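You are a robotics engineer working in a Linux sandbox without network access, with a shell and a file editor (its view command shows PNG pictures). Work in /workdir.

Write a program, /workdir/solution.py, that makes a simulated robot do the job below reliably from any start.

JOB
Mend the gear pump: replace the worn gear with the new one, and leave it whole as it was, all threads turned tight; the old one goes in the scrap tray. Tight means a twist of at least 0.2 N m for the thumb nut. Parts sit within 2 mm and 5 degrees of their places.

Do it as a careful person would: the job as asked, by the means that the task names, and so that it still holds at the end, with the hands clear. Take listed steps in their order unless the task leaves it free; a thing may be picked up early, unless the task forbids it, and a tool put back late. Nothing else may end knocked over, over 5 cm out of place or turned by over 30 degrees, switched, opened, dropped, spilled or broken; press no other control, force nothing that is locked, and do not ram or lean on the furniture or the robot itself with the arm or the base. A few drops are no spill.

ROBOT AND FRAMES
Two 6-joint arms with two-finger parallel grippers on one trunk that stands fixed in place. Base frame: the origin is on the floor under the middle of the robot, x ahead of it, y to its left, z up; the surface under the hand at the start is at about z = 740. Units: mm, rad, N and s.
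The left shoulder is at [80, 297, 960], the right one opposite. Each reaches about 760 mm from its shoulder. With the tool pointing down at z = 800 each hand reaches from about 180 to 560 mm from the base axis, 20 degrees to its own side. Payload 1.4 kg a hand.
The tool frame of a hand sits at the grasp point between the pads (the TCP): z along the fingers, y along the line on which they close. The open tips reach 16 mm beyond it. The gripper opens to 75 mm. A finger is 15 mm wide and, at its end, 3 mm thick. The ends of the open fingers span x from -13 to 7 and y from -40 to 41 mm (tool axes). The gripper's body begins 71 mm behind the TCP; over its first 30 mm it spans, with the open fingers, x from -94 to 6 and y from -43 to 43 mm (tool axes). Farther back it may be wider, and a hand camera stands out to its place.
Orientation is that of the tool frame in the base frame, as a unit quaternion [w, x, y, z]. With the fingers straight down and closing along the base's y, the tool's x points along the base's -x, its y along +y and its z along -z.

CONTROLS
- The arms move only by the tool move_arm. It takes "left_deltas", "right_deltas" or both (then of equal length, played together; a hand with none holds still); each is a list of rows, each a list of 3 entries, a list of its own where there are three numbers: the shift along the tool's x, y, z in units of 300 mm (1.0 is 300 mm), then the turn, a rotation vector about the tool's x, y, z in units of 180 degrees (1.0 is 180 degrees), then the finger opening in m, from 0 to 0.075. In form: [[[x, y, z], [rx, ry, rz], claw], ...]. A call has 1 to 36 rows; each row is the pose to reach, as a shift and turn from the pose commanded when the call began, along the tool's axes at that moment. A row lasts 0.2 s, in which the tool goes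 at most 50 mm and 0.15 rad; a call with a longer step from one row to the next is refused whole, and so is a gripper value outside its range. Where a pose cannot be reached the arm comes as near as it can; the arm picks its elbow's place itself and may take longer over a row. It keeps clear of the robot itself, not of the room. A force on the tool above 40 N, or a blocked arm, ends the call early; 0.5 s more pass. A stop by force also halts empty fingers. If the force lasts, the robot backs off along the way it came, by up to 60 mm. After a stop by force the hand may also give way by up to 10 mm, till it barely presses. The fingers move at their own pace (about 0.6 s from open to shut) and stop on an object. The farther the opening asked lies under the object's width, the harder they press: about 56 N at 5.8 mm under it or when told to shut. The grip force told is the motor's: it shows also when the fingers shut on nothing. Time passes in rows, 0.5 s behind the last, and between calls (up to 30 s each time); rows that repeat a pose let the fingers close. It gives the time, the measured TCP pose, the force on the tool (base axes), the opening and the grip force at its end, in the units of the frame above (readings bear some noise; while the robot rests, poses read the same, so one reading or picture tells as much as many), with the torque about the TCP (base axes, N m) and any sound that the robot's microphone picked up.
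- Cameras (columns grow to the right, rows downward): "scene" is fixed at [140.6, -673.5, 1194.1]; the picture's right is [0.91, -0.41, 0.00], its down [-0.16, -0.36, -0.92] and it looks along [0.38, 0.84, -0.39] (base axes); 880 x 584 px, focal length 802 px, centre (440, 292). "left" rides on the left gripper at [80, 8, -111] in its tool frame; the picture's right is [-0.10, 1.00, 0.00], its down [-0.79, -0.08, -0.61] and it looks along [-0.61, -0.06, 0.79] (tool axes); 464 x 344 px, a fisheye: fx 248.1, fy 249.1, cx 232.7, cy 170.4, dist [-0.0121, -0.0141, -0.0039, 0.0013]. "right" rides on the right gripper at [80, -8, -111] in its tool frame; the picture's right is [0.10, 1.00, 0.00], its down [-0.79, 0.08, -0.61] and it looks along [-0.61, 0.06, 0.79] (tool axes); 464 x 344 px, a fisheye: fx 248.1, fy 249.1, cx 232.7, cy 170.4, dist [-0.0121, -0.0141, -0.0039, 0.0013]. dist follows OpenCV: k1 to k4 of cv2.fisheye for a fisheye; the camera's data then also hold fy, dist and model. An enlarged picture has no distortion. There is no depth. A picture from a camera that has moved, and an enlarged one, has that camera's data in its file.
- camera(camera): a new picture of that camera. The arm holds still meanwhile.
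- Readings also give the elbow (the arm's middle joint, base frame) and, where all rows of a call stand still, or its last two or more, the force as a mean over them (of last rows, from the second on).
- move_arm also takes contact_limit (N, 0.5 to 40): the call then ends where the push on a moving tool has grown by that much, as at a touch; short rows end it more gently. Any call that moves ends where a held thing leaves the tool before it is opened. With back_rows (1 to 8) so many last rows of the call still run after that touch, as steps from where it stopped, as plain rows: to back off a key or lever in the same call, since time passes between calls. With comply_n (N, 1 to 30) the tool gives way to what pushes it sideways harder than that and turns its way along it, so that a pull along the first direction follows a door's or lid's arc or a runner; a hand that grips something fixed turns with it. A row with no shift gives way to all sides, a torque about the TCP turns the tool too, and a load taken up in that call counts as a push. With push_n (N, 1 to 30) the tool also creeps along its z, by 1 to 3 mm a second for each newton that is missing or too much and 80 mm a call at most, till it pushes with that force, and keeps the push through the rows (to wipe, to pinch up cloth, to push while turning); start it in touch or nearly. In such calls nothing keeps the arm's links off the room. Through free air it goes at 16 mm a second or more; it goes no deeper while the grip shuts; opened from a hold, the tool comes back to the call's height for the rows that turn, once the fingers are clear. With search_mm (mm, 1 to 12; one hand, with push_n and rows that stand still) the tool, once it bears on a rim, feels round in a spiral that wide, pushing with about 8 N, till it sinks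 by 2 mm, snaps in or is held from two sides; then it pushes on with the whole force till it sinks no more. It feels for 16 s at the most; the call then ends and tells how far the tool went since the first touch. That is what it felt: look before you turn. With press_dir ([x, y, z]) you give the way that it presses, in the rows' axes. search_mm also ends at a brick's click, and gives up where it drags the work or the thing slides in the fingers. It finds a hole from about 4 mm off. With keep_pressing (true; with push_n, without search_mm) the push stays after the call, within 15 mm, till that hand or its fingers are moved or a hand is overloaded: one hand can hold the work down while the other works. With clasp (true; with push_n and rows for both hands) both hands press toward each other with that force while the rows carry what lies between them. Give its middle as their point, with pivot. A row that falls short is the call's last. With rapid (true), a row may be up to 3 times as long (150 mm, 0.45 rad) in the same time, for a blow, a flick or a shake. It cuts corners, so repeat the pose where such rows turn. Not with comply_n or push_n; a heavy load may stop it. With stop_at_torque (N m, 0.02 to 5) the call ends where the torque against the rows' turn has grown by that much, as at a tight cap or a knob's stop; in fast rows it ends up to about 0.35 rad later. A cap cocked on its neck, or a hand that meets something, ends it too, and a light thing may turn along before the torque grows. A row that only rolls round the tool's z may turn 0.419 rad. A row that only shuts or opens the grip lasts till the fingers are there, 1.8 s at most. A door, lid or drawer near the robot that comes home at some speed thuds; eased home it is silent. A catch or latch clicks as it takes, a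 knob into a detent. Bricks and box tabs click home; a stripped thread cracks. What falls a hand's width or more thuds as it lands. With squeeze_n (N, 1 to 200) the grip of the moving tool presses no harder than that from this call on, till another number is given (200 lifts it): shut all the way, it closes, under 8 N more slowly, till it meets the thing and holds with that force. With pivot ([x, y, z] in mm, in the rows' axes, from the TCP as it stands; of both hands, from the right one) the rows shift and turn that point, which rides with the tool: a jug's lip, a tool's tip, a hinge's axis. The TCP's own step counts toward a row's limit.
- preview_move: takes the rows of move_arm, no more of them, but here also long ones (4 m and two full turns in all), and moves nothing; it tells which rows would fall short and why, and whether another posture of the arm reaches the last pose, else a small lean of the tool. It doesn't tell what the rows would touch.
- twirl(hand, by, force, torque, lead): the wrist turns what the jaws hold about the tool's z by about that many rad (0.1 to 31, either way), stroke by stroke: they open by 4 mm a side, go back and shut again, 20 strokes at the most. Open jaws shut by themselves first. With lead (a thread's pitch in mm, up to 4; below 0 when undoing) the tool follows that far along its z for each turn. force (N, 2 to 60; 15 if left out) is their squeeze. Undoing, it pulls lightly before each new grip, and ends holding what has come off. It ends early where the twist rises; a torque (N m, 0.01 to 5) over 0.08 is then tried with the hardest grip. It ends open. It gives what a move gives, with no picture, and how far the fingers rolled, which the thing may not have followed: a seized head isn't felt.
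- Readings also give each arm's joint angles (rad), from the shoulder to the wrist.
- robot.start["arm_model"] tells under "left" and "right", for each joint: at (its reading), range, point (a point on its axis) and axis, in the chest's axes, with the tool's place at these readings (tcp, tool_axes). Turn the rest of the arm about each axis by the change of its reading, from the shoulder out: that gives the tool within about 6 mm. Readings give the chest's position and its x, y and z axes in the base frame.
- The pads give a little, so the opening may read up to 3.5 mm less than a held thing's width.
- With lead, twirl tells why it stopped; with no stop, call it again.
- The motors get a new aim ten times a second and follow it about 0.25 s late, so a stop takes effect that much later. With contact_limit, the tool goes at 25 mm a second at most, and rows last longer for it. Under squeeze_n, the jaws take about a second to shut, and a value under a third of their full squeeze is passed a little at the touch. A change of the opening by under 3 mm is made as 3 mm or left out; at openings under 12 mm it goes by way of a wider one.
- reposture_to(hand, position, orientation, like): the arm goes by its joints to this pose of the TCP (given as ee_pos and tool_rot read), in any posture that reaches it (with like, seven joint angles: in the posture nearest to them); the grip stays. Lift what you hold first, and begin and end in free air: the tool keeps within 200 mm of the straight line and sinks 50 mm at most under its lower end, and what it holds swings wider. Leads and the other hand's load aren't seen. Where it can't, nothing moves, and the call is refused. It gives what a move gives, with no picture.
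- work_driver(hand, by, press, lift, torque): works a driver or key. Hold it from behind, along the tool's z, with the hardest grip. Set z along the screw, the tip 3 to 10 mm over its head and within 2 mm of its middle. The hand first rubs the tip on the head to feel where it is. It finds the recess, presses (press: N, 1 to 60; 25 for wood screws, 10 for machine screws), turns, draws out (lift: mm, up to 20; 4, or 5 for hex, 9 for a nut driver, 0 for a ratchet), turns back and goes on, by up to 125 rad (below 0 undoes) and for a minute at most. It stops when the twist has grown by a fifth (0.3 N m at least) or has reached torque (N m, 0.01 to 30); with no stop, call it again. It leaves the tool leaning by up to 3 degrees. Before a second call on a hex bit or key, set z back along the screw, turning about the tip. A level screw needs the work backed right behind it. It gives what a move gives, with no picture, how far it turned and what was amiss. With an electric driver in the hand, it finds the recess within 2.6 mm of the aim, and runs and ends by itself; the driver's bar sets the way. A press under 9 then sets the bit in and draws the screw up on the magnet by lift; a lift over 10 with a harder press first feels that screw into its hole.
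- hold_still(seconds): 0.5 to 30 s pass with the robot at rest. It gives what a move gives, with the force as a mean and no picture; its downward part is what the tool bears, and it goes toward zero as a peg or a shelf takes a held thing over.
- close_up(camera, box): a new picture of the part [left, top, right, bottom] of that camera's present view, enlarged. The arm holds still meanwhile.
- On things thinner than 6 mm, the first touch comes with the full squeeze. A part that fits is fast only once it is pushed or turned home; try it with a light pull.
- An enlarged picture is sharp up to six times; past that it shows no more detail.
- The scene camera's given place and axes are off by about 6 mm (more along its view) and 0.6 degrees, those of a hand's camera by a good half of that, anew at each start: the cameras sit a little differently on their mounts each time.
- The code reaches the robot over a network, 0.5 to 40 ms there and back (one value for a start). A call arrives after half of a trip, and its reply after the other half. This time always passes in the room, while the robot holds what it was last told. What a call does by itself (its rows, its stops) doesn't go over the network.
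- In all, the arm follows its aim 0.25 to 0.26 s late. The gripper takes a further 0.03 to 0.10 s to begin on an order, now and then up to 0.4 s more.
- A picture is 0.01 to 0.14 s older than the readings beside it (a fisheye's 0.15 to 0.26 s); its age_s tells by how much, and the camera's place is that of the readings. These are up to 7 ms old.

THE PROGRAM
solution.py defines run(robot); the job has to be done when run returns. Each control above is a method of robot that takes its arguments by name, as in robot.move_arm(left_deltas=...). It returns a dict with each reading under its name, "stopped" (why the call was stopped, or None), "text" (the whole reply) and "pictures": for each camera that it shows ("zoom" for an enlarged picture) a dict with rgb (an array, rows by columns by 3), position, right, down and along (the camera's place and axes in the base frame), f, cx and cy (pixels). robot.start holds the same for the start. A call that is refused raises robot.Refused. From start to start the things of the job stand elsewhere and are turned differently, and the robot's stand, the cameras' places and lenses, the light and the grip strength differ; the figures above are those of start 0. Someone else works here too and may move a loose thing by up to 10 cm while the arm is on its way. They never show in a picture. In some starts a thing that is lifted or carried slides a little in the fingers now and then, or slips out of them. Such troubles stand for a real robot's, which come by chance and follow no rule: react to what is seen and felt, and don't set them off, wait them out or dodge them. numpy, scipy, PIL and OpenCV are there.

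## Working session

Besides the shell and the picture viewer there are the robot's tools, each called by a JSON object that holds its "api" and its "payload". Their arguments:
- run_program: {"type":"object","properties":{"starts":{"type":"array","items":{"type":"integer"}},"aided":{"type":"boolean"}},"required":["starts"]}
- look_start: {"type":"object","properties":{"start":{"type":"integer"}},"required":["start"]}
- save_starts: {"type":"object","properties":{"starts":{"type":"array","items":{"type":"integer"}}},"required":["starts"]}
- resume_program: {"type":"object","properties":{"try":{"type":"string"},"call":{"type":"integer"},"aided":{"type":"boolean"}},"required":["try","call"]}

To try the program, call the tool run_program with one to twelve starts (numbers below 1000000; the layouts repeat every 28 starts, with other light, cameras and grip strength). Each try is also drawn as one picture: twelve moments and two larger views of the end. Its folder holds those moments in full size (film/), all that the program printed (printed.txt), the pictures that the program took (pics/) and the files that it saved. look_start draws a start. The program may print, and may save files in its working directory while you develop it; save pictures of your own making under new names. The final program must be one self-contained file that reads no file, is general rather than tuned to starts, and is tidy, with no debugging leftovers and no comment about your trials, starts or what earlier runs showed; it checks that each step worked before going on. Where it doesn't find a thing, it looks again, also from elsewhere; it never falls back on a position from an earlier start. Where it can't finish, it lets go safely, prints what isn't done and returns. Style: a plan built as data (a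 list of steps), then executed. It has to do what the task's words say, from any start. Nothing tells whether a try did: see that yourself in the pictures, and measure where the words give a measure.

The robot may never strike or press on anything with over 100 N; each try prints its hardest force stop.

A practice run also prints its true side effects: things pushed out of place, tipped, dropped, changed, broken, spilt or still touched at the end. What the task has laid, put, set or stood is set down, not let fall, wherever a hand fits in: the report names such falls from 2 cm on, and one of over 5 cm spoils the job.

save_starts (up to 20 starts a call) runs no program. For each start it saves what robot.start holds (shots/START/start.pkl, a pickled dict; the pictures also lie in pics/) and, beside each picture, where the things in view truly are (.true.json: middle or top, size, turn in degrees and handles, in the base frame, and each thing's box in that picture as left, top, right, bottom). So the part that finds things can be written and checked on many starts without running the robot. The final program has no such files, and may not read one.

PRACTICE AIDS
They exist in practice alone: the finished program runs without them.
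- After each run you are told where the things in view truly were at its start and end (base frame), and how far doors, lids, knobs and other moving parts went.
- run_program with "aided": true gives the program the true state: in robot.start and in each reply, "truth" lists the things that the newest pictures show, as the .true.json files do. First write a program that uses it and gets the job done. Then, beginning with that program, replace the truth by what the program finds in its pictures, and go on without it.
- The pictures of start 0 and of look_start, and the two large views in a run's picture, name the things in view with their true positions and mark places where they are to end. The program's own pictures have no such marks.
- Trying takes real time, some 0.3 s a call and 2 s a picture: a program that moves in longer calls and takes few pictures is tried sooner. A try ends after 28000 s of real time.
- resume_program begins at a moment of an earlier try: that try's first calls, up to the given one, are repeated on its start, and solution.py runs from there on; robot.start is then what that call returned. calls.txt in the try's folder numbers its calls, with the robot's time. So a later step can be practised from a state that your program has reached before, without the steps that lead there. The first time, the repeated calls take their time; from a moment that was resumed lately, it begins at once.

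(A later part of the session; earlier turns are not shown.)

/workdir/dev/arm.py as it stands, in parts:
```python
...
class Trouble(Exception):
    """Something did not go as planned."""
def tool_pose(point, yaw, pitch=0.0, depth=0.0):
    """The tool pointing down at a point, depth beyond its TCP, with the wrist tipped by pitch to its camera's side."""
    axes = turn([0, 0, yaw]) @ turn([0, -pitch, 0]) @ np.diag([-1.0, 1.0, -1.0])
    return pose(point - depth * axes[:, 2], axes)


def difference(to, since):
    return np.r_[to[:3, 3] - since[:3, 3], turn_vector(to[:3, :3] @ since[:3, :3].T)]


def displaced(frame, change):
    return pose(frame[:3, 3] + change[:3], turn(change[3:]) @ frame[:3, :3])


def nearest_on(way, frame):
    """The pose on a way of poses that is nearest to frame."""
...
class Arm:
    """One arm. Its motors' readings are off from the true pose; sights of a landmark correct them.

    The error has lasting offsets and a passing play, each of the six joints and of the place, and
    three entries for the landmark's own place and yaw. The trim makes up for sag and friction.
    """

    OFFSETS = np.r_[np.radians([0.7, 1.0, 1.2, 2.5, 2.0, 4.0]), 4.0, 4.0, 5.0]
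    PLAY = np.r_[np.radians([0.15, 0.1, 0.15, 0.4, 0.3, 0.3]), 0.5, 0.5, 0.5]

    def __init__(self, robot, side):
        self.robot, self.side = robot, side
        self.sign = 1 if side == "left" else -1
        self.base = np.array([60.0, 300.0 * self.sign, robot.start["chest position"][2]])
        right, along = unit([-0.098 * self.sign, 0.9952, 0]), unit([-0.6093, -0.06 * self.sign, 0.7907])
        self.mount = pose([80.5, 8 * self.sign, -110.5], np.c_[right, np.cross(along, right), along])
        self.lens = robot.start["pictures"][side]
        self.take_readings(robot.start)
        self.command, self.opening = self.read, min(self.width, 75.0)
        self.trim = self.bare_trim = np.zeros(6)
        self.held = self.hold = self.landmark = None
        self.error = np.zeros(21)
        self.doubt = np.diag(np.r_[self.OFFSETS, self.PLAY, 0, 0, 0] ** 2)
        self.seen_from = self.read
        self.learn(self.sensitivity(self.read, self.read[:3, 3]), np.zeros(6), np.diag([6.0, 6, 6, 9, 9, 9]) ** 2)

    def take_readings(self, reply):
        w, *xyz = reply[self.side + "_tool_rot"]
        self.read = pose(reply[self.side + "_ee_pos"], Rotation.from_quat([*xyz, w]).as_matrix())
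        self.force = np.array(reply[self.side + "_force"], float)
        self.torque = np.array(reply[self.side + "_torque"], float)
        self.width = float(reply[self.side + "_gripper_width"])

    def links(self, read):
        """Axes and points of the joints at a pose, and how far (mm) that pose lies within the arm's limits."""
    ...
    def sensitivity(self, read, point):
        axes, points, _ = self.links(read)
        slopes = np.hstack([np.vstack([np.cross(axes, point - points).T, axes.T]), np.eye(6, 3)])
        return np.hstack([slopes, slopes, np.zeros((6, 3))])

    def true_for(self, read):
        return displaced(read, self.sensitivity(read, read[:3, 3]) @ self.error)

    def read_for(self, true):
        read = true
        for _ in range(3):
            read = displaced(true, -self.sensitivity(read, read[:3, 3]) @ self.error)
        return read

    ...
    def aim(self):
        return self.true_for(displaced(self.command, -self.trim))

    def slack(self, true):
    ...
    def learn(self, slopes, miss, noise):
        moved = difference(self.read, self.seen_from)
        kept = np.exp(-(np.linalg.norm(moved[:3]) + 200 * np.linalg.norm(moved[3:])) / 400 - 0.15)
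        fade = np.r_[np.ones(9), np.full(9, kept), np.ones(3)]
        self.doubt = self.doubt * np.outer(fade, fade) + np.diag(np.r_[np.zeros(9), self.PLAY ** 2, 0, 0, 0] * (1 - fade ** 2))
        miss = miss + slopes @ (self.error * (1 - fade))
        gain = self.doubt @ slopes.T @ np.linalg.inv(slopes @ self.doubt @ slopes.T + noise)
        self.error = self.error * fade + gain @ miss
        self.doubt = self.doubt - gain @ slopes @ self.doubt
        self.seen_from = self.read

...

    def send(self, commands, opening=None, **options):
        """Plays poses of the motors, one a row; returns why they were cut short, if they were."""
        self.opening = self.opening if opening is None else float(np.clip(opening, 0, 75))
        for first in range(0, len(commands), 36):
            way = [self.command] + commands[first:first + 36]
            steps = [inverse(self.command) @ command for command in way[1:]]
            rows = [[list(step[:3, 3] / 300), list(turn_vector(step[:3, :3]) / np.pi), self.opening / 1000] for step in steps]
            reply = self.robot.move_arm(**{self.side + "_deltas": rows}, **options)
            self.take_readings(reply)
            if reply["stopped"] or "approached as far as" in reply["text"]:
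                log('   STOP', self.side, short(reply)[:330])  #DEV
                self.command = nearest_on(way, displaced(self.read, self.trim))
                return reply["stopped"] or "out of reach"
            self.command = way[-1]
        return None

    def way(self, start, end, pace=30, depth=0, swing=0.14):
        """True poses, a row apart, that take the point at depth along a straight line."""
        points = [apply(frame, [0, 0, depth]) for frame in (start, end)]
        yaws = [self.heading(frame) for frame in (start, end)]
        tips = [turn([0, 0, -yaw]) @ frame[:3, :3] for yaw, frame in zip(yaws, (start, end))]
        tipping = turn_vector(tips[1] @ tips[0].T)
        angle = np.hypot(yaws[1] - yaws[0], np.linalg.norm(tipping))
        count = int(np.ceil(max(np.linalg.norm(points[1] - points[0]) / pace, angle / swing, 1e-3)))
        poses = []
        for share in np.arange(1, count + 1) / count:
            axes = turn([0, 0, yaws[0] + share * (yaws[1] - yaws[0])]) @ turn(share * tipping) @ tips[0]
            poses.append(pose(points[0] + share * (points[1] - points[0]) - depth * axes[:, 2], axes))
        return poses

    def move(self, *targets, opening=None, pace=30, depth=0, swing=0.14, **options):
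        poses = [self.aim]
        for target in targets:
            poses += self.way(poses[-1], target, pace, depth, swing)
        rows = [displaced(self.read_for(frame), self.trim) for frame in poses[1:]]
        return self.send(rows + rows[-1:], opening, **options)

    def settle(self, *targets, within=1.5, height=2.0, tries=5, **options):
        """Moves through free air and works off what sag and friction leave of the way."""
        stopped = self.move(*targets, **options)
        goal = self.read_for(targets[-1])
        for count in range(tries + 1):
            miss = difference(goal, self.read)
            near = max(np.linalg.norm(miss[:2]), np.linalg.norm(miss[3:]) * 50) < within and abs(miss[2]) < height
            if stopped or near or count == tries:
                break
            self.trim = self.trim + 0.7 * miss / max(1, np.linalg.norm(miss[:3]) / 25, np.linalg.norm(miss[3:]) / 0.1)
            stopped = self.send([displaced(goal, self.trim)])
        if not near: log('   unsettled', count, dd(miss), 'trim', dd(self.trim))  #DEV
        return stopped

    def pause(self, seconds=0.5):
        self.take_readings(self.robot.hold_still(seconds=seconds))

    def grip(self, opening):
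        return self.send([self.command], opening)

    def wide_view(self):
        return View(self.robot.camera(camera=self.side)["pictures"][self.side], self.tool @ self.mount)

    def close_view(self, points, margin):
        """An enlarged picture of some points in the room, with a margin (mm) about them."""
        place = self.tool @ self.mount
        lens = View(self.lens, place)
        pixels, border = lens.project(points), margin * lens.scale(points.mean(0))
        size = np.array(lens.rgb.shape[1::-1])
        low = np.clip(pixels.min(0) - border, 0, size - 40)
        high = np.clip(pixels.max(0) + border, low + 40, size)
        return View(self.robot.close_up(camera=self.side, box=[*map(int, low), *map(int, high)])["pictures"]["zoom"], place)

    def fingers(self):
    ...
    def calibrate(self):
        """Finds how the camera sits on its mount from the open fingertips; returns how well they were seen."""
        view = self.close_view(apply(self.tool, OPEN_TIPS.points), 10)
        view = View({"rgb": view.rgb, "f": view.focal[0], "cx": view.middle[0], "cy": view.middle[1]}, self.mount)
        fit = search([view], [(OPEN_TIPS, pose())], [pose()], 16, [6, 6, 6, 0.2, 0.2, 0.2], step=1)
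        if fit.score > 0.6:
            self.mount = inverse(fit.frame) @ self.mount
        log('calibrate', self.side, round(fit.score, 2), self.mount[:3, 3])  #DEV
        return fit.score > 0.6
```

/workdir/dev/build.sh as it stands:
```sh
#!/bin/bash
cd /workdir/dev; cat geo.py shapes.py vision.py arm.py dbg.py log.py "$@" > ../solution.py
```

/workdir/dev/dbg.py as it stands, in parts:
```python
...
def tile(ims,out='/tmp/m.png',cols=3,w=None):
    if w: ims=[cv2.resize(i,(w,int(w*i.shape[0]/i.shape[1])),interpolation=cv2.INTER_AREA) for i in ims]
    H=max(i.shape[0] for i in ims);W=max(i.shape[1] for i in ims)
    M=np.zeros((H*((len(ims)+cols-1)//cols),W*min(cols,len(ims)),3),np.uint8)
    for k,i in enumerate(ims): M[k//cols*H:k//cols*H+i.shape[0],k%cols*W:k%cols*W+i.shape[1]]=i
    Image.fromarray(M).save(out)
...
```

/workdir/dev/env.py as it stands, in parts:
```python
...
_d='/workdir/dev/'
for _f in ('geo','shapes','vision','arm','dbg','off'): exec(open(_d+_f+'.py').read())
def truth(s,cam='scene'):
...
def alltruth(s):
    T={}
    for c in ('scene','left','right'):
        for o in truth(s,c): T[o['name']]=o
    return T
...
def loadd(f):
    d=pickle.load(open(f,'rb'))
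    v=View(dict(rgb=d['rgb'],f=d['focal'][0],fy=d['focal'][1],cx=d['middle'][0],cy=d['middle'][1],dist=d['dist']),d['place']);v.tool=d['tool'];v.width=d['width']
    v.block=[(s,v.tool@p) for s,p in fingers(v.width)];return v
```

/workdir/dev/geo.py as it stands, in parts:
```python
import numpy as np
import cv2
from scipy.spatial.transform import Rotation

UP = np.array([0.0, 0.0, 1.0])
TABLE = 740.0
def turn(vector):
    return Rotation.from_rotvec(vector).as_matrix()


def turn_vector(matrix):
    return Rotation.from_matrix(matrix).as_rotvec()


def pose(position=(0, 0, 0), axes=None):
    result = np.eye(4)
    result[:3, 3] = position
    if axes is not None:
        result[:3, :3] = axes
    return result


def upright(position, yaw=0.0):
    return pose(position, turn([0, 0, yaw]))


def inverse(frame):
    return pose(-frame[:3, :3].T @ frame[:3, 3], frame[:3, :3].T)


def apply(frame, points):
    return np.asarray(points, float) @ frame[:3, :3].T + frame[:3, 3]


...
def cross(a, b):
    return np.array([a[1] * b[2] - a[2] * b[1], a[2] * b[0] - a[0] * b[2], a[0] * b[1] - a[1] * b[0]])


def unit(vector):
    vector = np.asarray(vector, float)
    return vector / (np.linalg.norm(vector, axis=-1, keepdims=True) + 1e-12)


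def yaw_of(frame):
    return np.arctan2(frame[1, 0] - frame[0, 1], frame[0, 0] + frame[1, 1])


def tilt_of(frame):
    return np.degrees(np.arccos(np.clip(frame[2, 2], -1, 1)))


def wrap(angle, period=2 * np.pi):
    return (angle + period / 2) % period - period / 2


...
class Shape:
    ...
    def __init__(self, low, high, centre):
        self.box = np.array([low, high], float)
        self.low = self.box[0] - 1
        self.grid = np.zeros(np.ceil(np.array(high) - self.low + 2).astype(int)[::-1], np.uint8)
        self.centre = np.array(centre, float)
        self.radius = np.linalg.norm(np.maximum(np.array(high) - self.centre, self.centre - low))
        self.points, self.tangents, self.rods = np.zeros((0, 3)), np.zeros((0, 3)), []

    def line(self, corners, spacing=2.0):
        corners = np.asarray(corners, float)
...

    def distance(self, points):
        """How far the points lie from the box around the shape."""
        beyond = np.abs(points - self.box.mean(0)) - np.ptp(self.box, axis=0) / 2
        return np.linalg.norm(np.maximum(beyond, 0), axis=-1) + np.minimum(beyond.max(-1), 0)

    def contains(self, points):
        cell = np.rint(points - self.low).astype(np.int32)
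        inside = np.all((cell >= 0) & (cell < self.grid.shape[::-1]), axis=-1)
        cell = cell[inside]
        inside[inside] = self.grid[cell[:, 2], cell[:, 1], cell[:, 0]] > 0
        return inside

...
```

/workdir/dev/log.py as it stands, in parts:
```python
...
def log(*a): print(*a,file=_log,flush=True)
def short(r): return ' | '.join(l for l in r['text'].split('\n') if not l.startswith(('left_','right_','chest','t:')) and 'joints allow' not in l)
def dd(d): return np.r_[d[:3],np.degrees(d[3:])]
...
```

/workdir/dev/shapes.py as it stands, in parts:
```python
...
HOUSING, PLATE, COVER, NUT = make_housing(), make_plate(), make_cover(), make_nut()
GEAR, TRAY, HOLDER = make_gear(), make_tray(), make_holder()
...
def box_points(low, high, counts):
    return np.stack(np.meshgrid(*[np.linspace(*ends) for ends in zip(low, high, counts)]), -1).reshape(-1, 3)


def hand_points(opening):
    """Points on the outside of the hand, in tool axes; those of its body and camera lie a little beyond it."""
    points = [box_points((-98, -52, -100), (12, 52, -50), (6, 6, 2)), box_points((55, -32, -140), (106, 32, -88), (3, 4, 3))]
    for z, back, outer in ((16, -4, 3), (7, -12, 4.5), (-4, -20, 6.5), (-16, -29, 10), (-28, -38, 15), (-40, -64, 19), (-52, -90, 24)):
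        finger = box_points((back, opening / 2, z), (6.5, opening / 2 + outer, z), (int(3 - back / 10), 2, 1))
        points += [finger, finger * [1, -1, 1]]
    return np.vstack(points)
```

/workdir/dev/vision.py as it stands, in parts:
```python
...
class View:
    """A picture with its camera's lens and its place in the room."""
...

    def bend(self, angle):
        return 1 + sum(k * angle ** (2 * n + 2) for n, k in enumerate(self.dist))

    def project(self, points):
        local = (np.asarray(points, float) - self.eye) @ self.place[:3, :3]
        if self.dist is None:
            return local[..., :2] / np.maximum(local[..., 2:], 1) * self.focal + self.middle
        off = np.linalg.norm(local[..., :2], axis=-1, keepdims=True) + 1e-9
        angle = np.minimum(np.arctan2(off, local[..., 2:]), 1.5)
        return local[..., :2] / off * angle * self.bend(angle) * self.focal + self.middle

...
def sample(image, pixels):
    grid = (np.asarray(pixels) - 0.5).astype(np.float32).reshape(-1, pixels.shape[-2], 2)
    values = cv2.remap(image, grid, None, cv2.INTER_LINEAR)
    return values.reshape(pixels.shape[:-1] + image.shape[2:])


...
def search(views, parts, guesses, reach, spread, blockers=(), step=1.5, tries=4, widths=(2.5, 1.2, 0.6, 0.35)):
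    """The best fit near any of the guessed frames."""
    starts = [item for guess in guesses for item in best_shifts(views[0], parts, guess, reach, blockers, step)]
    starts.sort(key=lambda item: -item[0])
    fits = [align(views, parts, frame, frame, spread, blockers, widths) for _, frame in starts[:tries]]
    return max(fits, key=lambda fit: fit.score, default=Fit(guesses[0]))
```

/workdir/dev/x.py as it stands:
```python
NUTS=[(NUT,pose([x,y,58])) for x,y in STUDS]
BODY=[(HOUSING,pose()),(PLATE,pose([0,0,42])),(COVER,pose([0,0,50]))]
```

```bash
cd /workdir/dev; python - <<'E'
import re
g=open('geo.py').read()
g=g.replace('''import numpy as np
import cv2
from scipy.spatial.transform import Rotation
''','''import copy
from collections import namedtuple

import cv2
import numpy as np
from scipy import ndimage
from scipy.spatial.transform import Rotation
''')
g=g.replace('''        self.points, self.tangents, self.rods = np.zeros((0, 3)), np.zeros((0, 3)), []
''','''        self.points, self.tangents, self.rods = np.zeros((0, 3)), np.zeros((0, 3)), []
        self.field = None
''')
a=g.index('    def distance(self, points):');b=g.index('    def contains')
g=g[:a]+'''    def distance(self, points):
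        """About how far the points lie from the shape."""
        if self.field is None:
            self.field = ndimage.distance_transform_edt(self.grid == 0).astype(np.float32) - 1
        cell = np.clip(np.rint(points - self.low), 0, np.array(self.grid.shape[::-1]) - 1).astype(np.int32)
        return np.hypot(self.field[cell[:, 2], cell[:, 1], cell[:, 0]], np.linalg.norm(points - self.low - cell, axis=1))

'''+g[b:]
open('geo.py','w').write(g)

v=open('vision.py').read()
v=v.replace('''    def bend(self, angle):''','''    def seen_from(self, place):
        """The same picture, with the camera's place given in another frame."""
        view = copy.copy(self)
        view.place, view.eye = place, place[:3, 3]
        return view

    def bend(self, angle):''')
open('vision.py','w').write(v)

s=open('arm.py').read()
s=s.replace('''    three entries for the landmark's own place and yaw. The trim makes up for sag and friction.
    """
''','''    three entries for the landmark's own place and yaw. The joints are springs: the command leads the
    goal by as much as the effort (a force at the held thing) asks for, and by a trim against friction.
    """
''')
s=s.replace('''
    def __init__(self, robot, side):''','''    STIFFNESS = np.array([80, 80, 80, 40, 10, 10]) * 1e3

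    def __init__(self, robot, side):''')
s=s.replace('''        self.command, self.opening = self.read, min(self.width, 75.0)
        self.trim = self.bare_trim = np.zeros(6)
''','''        self.command = self.goal = self.read
        self.opening = min(self.width, 75.0)
        self.trim, self.effort, self.lever = np.zeros(6), np.zeros(3), np.zeros(3)
''')
s=s.replace('''        return self.true_for(displaced(self.command, -self.trim))
''','''        return self.true_for(self.goal)
''')
a=s.index('    def send(self');b=s.index('    def way(self')
s=s[:a]+'''    def command_for(self, goal):
        slopes = self.sensitivity(goal, goal[:3, 3])[:, :6]
        wrench = np.r_[self.effort, cross(goal[:3, :3] @ self.lever, self.effort)]
        return displaced(goal, self.trim + slopes @ (slopes.T @ wrench / self.STIFFNESS))

    def send(self, commands, opening=None, **options):
        """Plays poses of the motors, one a row; returns why they were cut short, if they were."""
        self.opening = self.opening if opening is None else float(np.clip(opening, 0, 75))
        poses = [self.command]
        for command in commands:
            start, step = poses[-1], difference(command, poses[-1])
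            count = int(max(np.linalg.norm(step[:3]) / 48, np.linalg.norm(step[3:]) / 0.148)) + 1
            poses += [displaced(start, step * (k + 1) / count) for k in range(count)]
        for first in range(1, len(poses), 36):
            way = poses[first - 1:first + 36]
            steps = [inverse(way[0]) @ command for command in way[1:]]
            rows = [[list(step[:3, 3] / 300), list(turn_vector(step[:3, :3]) / np.pi), self.opening / 1000] for step in steps]
            reply = self.robot.move_arm(**{self.side + "_deltas": rows}, **options)
            self.take_readings(reply)
            self.command = way[-1]
            if reply["stopped"] or "approached as far as" in reply["text"] or "ound" in reply["text"]: log('   STOP', self.side, short(reply)[:400])  #DEV
            if reply["stopped"] or ("approached as far as" in reply["text"] and self.links(way[-1])[2] < 0):
                self.command, self.goal = nearest_on(way, self.command_for(self.read)), self.read
                self.check_hold()
                return reply["stopped"] or "out of reach"
        self.check_hold()
        return None

    def check_hold(self):
        if self.held and self.width < self.held_width - 5:
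            thing, self.held = self.held, None
            thing.frame, thing.lost = self.tool @ self.hold, True
            self.relax()
            raise Trouble(f"the {thing.name} slipped out of the fingers")

'''+s[b:]
a=s.index('    def move(self');b=s.index('    def wide_view')
s=s[:a]+'''    def move(self, *targets, opening=None, pace=30, depth=0, swing=0.14, **options):
        poses = [self.aim]
        for target in targets:
            poses += self.way(poses[-1], target, pace, depth, swing)
        commands = [self.command_for(self.read_for(frame)) for frame in poses[1:]]
        self.goal = self.read_for(poses[-1])
        return self.send(commands + commands[-1:], opening, **options)

    def settle(self, *targets, within=1.5, height=2.0, tries=5, **options):
        """Moves through free air and works off what sag and friction leave of the way."""
        stopped = self.move(*targets, **options)
        for count in range(tries + 1):
            miss = difference(self.goal, self.read)
            near = max(np.linalg.norm(miss[:2]), np.linalg.norm(miss[3:]) * 50) < within and abs(miss[2]) < height
            if stopped or near or count == tries:
                break
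            self.trim = self.trim + 0.7 * miss / max(1, np.linalg.norm(miss[:3]) / 25, np.linalg.norm(miss[3:]) / 0.1)
            stopped = self.send([self.command_for(self.goal)])
        log('    settle', count, near, dd(miss), 'trim', dd(self.trim))  #DEV
        return stopped

    def exert(self, *efforts):
        """Changes the force that the hand exerts, a row for each value, without changing its goal."""
        commands = []
        for self.effort in efforts:
            commands.append(self.command_for(self.goal))
        return self.send(commands)

    def relax(self):
        """Takes the place where the hand has got to for its goal, so that it doesn't jump when it lets go."""
        self.goal = self.read
        self.exert(np.zeros(3))

    def pause(self, seconds=0.5):
        self.take_readings(self.robot.hold_still(seconds=seconds))
        self.check_hold()

    def grip(self, opening):
        return self.send([self.command], opening)

'''+s[b:]
s=s.replace("        self.held = self.hold = self.landmark = None\n","        self.held = self.held_width = self.hold = self.landmark = None\n")
s=s.replace('''        view = View({"rgb": view.rgb, "f": view.focal[0], "cx": view.middle[0], "cy": view.middle[1]}, self.mount)
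        fit = search([view],''','''        fit = search([view.seen_from(self.mount)],''')
s=s.replace("self.seen_from = self.read","self.last_sight = self.read").replace("difference(self.read, self.seen_from)","difference(self.read, self.last_sight)")
open('arm.py','w').write(s)
E
cat > things.py <<'E'


# ---------------------------------------------------------------- things

# tint: hue against the table's (redness, blueness), found at the height of the shape's centre; weight in N;
# period: the turn after which it looks the same; rests: the tilts (degrees) in which it can lie;
# grips: (largest tilt, height on its axis, width, depth in the fingers); entry: how far it slides into its seat.
Kind = namedtuple("Kind", "shape tint period rests weight grips entry", defaults=[(0,), 0, (), 0])
BLUE, RED, BRASS, BROWN, BEIGE, GREY = (-0.08, 0.12), (0.3, -0.02), (0.07, -0.22), (0.15, -0.15), (0.05, -0.11), None
KINDS = {
    "pump": Kind(HOUSING, BLUE, np.pi),
    "gear holder": Kind(HOLDER, BLUE, np.pi),
    "scrap tray": Kind(TRAY, RED, np.pi),
    "cover": Kind(COVER, GREY, np.pi, (0,), 5.0, [(180, 18.5, 26, 7.5)], 20),
    "wear plate": Kind(PLATE, BEIGE, np.pi, (0,), 1.0, [(180, 5.5, 56, 13)], 28),
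    "thumb nut": Kind(NUT, BRASS, 0, (0, 71, 90, 180), 0.6, [(135, 19.5, 25, 9.5), (180, 7, 15, 12)], 12),
    "new gear": Kind(GEAR, BRASS, np.pi / 6, (0, 38, 90, 121), 2.0, [(60, 45, 12, 6), (180, 21, 41, 7)], 20),
}
KINDS["worn gear"] = KINDS["new gear"]._replace(tint=BROWN)
KINDS["sound gear"] = KINDS["new gear"]._replace(tint=GREY)


class Thing:
    """frame is where it was last seen; seat is its pose in the pump for as long as it sits there."""

    def __init__(self, name, seat=None):
        self.name, self.kind, self.seat = name, KINDS[name], seat
        self.shape, self.round = self.kind.shape, self.kind.period < 1
        self.parts = [(self.shape, pose())]
        self.frame, self.lost = None, False

    def resting(self, axes, point):
        """Its frame when it rests with these axes on a level top, with its centre over point."""
        centre, lowest = axes @ self.shape.centre, (self.shape.points @ axes[2]).min()
        return pose(point - [centre[0], centre[1], lowest if axes[2, 2] < 0.99 else 0], axes)

    def poses(self, point):
        """All the ways in which it may rest at a point, in coarse steps."""
        phases = np.radians([0, 10, 20]) if self.round and self.kind.period else [0]
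        for tilt in np.radians(self.kind.rests):
            yaws = np.arange(0, 180, 10) if not self.round else np.arange(0, 360, 20) if np.sin(tilt) > 0.1 else [0]
            for yaw in np.radians(yaws):
                for phase in phases if len(yaws) == 1 else phases[:1] + np.radians(15) * np.arange(len(phases[:2])):
                    yield self.resting(turn([0, 0, yaw]) @ turn([0, tilt, 0]) @ turn([0, 0, phase]), point)

    def grip(self):
        return next(grip[1:] for grip in self.kind.grips if tilt_of(self.frame) <= grip[0])

    def grasp(self, yaw, pitch, rise=0.0):
        """The tool's pose for taking it, with the yaw nearest to the given one at which the fingers fit it."""
        height, _, depth = self.grip()
        if not self.round:
            yaw += wrap(yaw_of(self.frame) + np.pi / 2 - yaw, np.pi)
        elif 15 < tilt_of(self.frame) < 165:
            yaw += wrap(np.arctan2(self.frame[1, 2], self.frame[0, 2]) - yaw, np.pi)
        return tool_pose(apply(self.frame, [0, 0, height]) + rise * UP, yaw, pitch, depth)


class Spot:
    """A place on a level top, where a thing is to rest at a tilt (degrees), turned in any way."""

    def __init__(self, point, tilt=0):
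        self.point, self.tilt = np.array(point, float), tilt

    def frame_for(self, thing, frame):
        hinge = unit(cross(UP, frame[:3, 2]))
        return thing.resting(turn(hinge * np.radians(self.tilt - tilt_of(frame))) @ frame[:3, :3], self.point)


class Seat:
    """A part's pose in the pump; it also fits there when turned by a multiple of period."""

    def __init__(self, pump, local, period):
        self.pump, self.local, self.period = pump, local, period

    @property
    def point(self):
        return apply(self.pump.frame, self.local[:3, 3])

    def frame_for(self, thing, frame):
        off = wrap(yaw_of(self.pump.frame @ self.local) - yaw_of(frame), self.period) if self.period else 0
        return upright(self.point, yaw_of(frame) + off)


# ---------------------------------------------------------------- the table from above

CELL = 4.0
CELLS = np.stack(np.meshgrid(np.arange(160, 740, CELL), np.arange(-420, 600, CELL), [TABLE], indexing="ij"), -1)[:, :, 0]


def tints(view, hidden):
    """For each pixel: redness, blueness and lightness against the table's colour, and whether no hidden cloud covers it."""
    free = np.ones(view.rgb.shape[:2], np.uint8)
    for cloud in hidden:
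        cv2.fillConvexPoly(free, cv2.convexHull(np.rint(view.project(cloud)).astype(np.int32)), 0)
    free = cv2.erode(free, np.ones((7, 7), np.uint8)).astype(np.float32)
    colour = np.log(cv2.GaussianBlur(view.rgb.astype(np.float32), (0, 0), 0.8) + 8)
    pixels = view.project(CELLS[8:-40:3, ::3])
    colour -= np.median(sample(colour, pixels)[sample(free, pixels) > 0.9], 0)
    return np.dstack([colour[..., 0] - colour[..., 1], colour[..., 2] - colour[..., 1], colour.mean(2), free])


def from_above(view, image, height):
    return sample(image, view.project(CELLS + height * UP))


def looks_bare(tint):
    return (np.hypot(tint[..., 0], tint[..., 1]) < 0.05) & (tint[..., 2] > -0.4) & (tint[..., 2] < 0.25)


def likely_places(view, tint, kind, keep=3):
    """Where on the table a thing of this kind may lie, going by its colour and size: points and yaws, the best first."""
    if kind.tint is GREY:
        match = np.clip(np.abs(tint[..., 2] - cv2.blur(tint[..., 2], (61, 61))) / 0.15, 0, 1)
    else:
        along = tint[..., :2] @ unit(kind.tint)
        match = np.clip(along / np.linalg.norm(kind.tint), 0, 1) * (along > 0.85 * np.hypot(tint[..., 0], tint[..., 1]))
    match = from_above(view, (match * tint[..., 3]).astype(np.float32), min(kind.shape.centre[2], 22))
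    half = kind.shape.box[1, :2] - 3
    steps = np.arange(-np.ceil(half.max() / CELL) - 6, np.ceil(half.max() / CELL) + 7) * CELL
    offsets = np.stack(np.meshgrid(steps, steps, indexing="ij"), -1)
    yaws = np.radians(np.arange(-90, 90, 10)) if kind.period > 1 else [0.0]
    scores = []
    for yaw in yaws:
        beyond = (np.abs(offsets @ turn([0, 0, yaw])[:2, :2]) - half).max(-1)
        inside, around = beyond < 0, (beyond > 6) & (beyond < 20)
        scores.append(cv2.filter2D(match, -1, inside / inside.sum() - around / around.sum(), borderType=cv2.BORDER_CONSTANT))
    best = np.max(scores, 0)
    peaks = np.argwhere((best >= cv2.dilate(best, np.ones((11, 11), np.uint8))) & (best > 0.15))
    peaks = sorted(map(tuple, peaks), key=lambda cell: -best[cell])[:keep]
    return [(CELLS[cell], yaws[np.argmax([score[cell] for score in scores])], best[cell]) for cell in peaks]


def hand_clouds(tool, opening):
    """The hand as three convex clouds of points: its body and its fingers."""
    points = hand_points(opening)
    fingers = points[(points[:, 2] > -53) & (np.abs(points[:, 1]) < opening / 2 + 25)]
    body = box_points((-98, -70, -100), (10, 70, -50), (4, 6, 2))
    return [apply(tool, cloud) for cloud in (body, fingers[fingers[:, 1] >= 0], fingers[fingers[:, 1] <= 0])]
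E
sed -i "s/('geo','shapes','vision','arm','dbg','off')/('geo','shapes','vision','arm','things','dbg','off')/" env.py
sed -i 's/arm.py dbg.py/arm.py things.py dbg.py/' build.sh
cat > /tmp/a.py <<'E'
exec(open('/workdir/dev/env.py').read());exec(open('/workdir/dev/x.py').read())
import glob,time
ims=[]
for d in sorted(glob.glob('/workdir/runs/01[45]_start*')):
    s=int(d.split('start')[1])%28;T=alltruth(s)
    P=np.array([*T['pump cover']['centre'][:2],740])
    off=np.array(open(d+'/log.txt').read().split('pump off')[-1].strip(' []\n').split(),float)[:3]
    out=[]
    def rank(c,p): 
        r=[k for k,x in enumerate(c) if np.linalg.norm(x[0][:2]-p[:2])<45]
        return f'{r[0]}({c[r[0]][2]:.2f},{np.linalg.norm(c[r[0]][0][:2]-p[:2]):.0f},{np.degrees(c[r[0]][1]):.0f})' if r else f'-{len(c)}'
    for k in range(2):
        v=loadd(f'{d}/first{k}.pkl');t=tints(v,hand_clouds(v.tool,v.width));out.append(rank(likely_places(v,t,KINDS['pump']),P))
    print(s,'pump',*out)
    bare=0;seen=0;o={}
    for k in range(7):
        v=loadd(f'{d}/wide{k}.pkl');t=tints(v,hand_clouds(v.tool,v.width)+[np.vstack([apply(pl,sh.points) for sh,pl in BODY+NUTS])+P+off])
        a=from_above(v,t,0);seen=seen+(a[...,3]>.9);bare=bare+((a[...,3]>.9)&looks_bare(a))
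        for n,p in (('new gear',T['new gear']['centre']),('gear holder',T['gear holder']['centre']),('scrap tray',T['scrap']['top'])):
            o.setdefault(n,[]).append(rank(likely_places(v,t,KINDS[n]),np.array(p)+off).split(',')[0]+')')
        if s==7 and k in(1,4): ims.append(np.uint8(v.rgb*(.4+.6*t[...,3:])))
    print('   ',*[f'{n}: '+' '.join(x) for n,x in o.items() if n!='gear holder' or 1],sep='\n    ') if s in (7,11,18,21,25,5,1) else 0
    ims.append(cv2.resize(np.uint8(np.dstack([bare/np.maximum(seen,1)*255]*2+[(seen==0)*255]))[::-1,::-1],(464,264)))
tile(ims,cols=4,w=380)
E
python /tmp/a.py
```

```text
0 pump 2(0.38,14,0) 1(0.45,21,0)
23 pump 2(0.41,7,0) 1(0.33,18,0)
7 pump 1(0.35,11,0) 0(0.48,44,0)
   
    new gear: 0(0.78) 0(0.81) 0(0.86) 0(0.87) -3) -3) -3)
    gear holder: 0(0.88) 0(0.91) 0(0.93) 0(0.97) 0(0.96) 0(0.75) 0(0.93)
    scrap tray: 0(0.67) 0(0.70) 0(0.77) -0) 0(0.75) 0(0.75) 0(0.67)
1 pump 2(0.34,34,0) 1(0.51,26,0)
   
    new gear: 0(0.93) 0(0.59) 0(0.96) 0(0.95) 0(0.94) 0(0.89) 0(0.61)
    gear holder: 0(0.83) 0(0.84) 1(0.27) 1(0.54) 0(0.76) 0(0.93) 0(0.94)
    scrap tray: 0(0.65) -1) -1) -0) 0(0.78) 0(0.71) 0(0.67)
2 pump 2(0.50,16,0) 2(0.47,44,0)
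3 pump 2(0.44,42,0) 1(0.47,40,0)
4 pump -3 -3
5 pump 0(0.52,37,0) -3
   
    new gear: 0(0.77) 0(0.86) 0(0.93) 0(0.68) 0(0.92) 0(0.94) 0(0.85)
    gear holder: 0(0.82) 0(0.81) 0(0.67) -0) 0(0.82) 0(0.92) 0(0.92)
    scrap tray: 0(0.73) 0(0.59) -3) -0) 0(0.80) 0(0.72) 0(0.68)
9 pump 1(0.47,24,0) 2(0.46,22,0)
10 pump 0(0.51,26,0) 1(0.42,34,0)
11 pump 2(0.37,38,0) 1(0.54,20,0)
   
    new gear: 0(0.52) -3) -3) -3) -3) 0(0.95) 0(0.89)
    gear holder: 0(0.85) 0(0.87) -2) 1(0.46) 0(0.73) 0(0.92) 0(0.93)
    scrap tray: 1(0.64) -1) -1) -0) 0(0.73) 0(0.71) 0(0.68)
13 pump 2(0.38,39,0) 0(0.53,38,0)
18 pump 0(0.52,8,0) 2(0.47,25,0)
   
    new gear: 0(0.68) 0(0.79) 1(0.29) -3) 0(0.76) 0(0.81) 0(0.76)
    gear holder: 0(0.88) 0(0.82) 0(0.75) -0) 0(0.88) 0(0.90) 0(0.91)
    scrap tray: 1(0.64) 0(0.62) -1) -0) 0(0.72) 0(0.70) 1(0.65)
21 pump 0(0.46,34,0) 1(0.45,36,0)
   
    new gear: 0(0.75) 0(0.76) 0(0.86) 0(0.87) 0(0.88) 0(0.87) 0(0.61)
    gear holder: 0(0.85) 0(0.84) 0(0.83) -1) 0(0.92) 0(0.90) 0(0.91)
    scrap tray: 0(0.74) 0(0.71) 0(0.67) -0) 0(0.73) 0(0.69) 0(0.71)
25 pump 0(0.47,40,0) -3
   
    new gear: 0(0.82) 0(0.81) 0(0.88) -3) 0(0.86) 0(0.84) 0(0.88)
    gear holder: 0(0.89) 0(0.89) 0(0.83) -1) 0(0.94) 0(0.94) 0(0.94)
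    scrap tray: 0(0.81) 0(0.74) -1) -0) 0(0.71) 0(0.73) 0(0.74)
```

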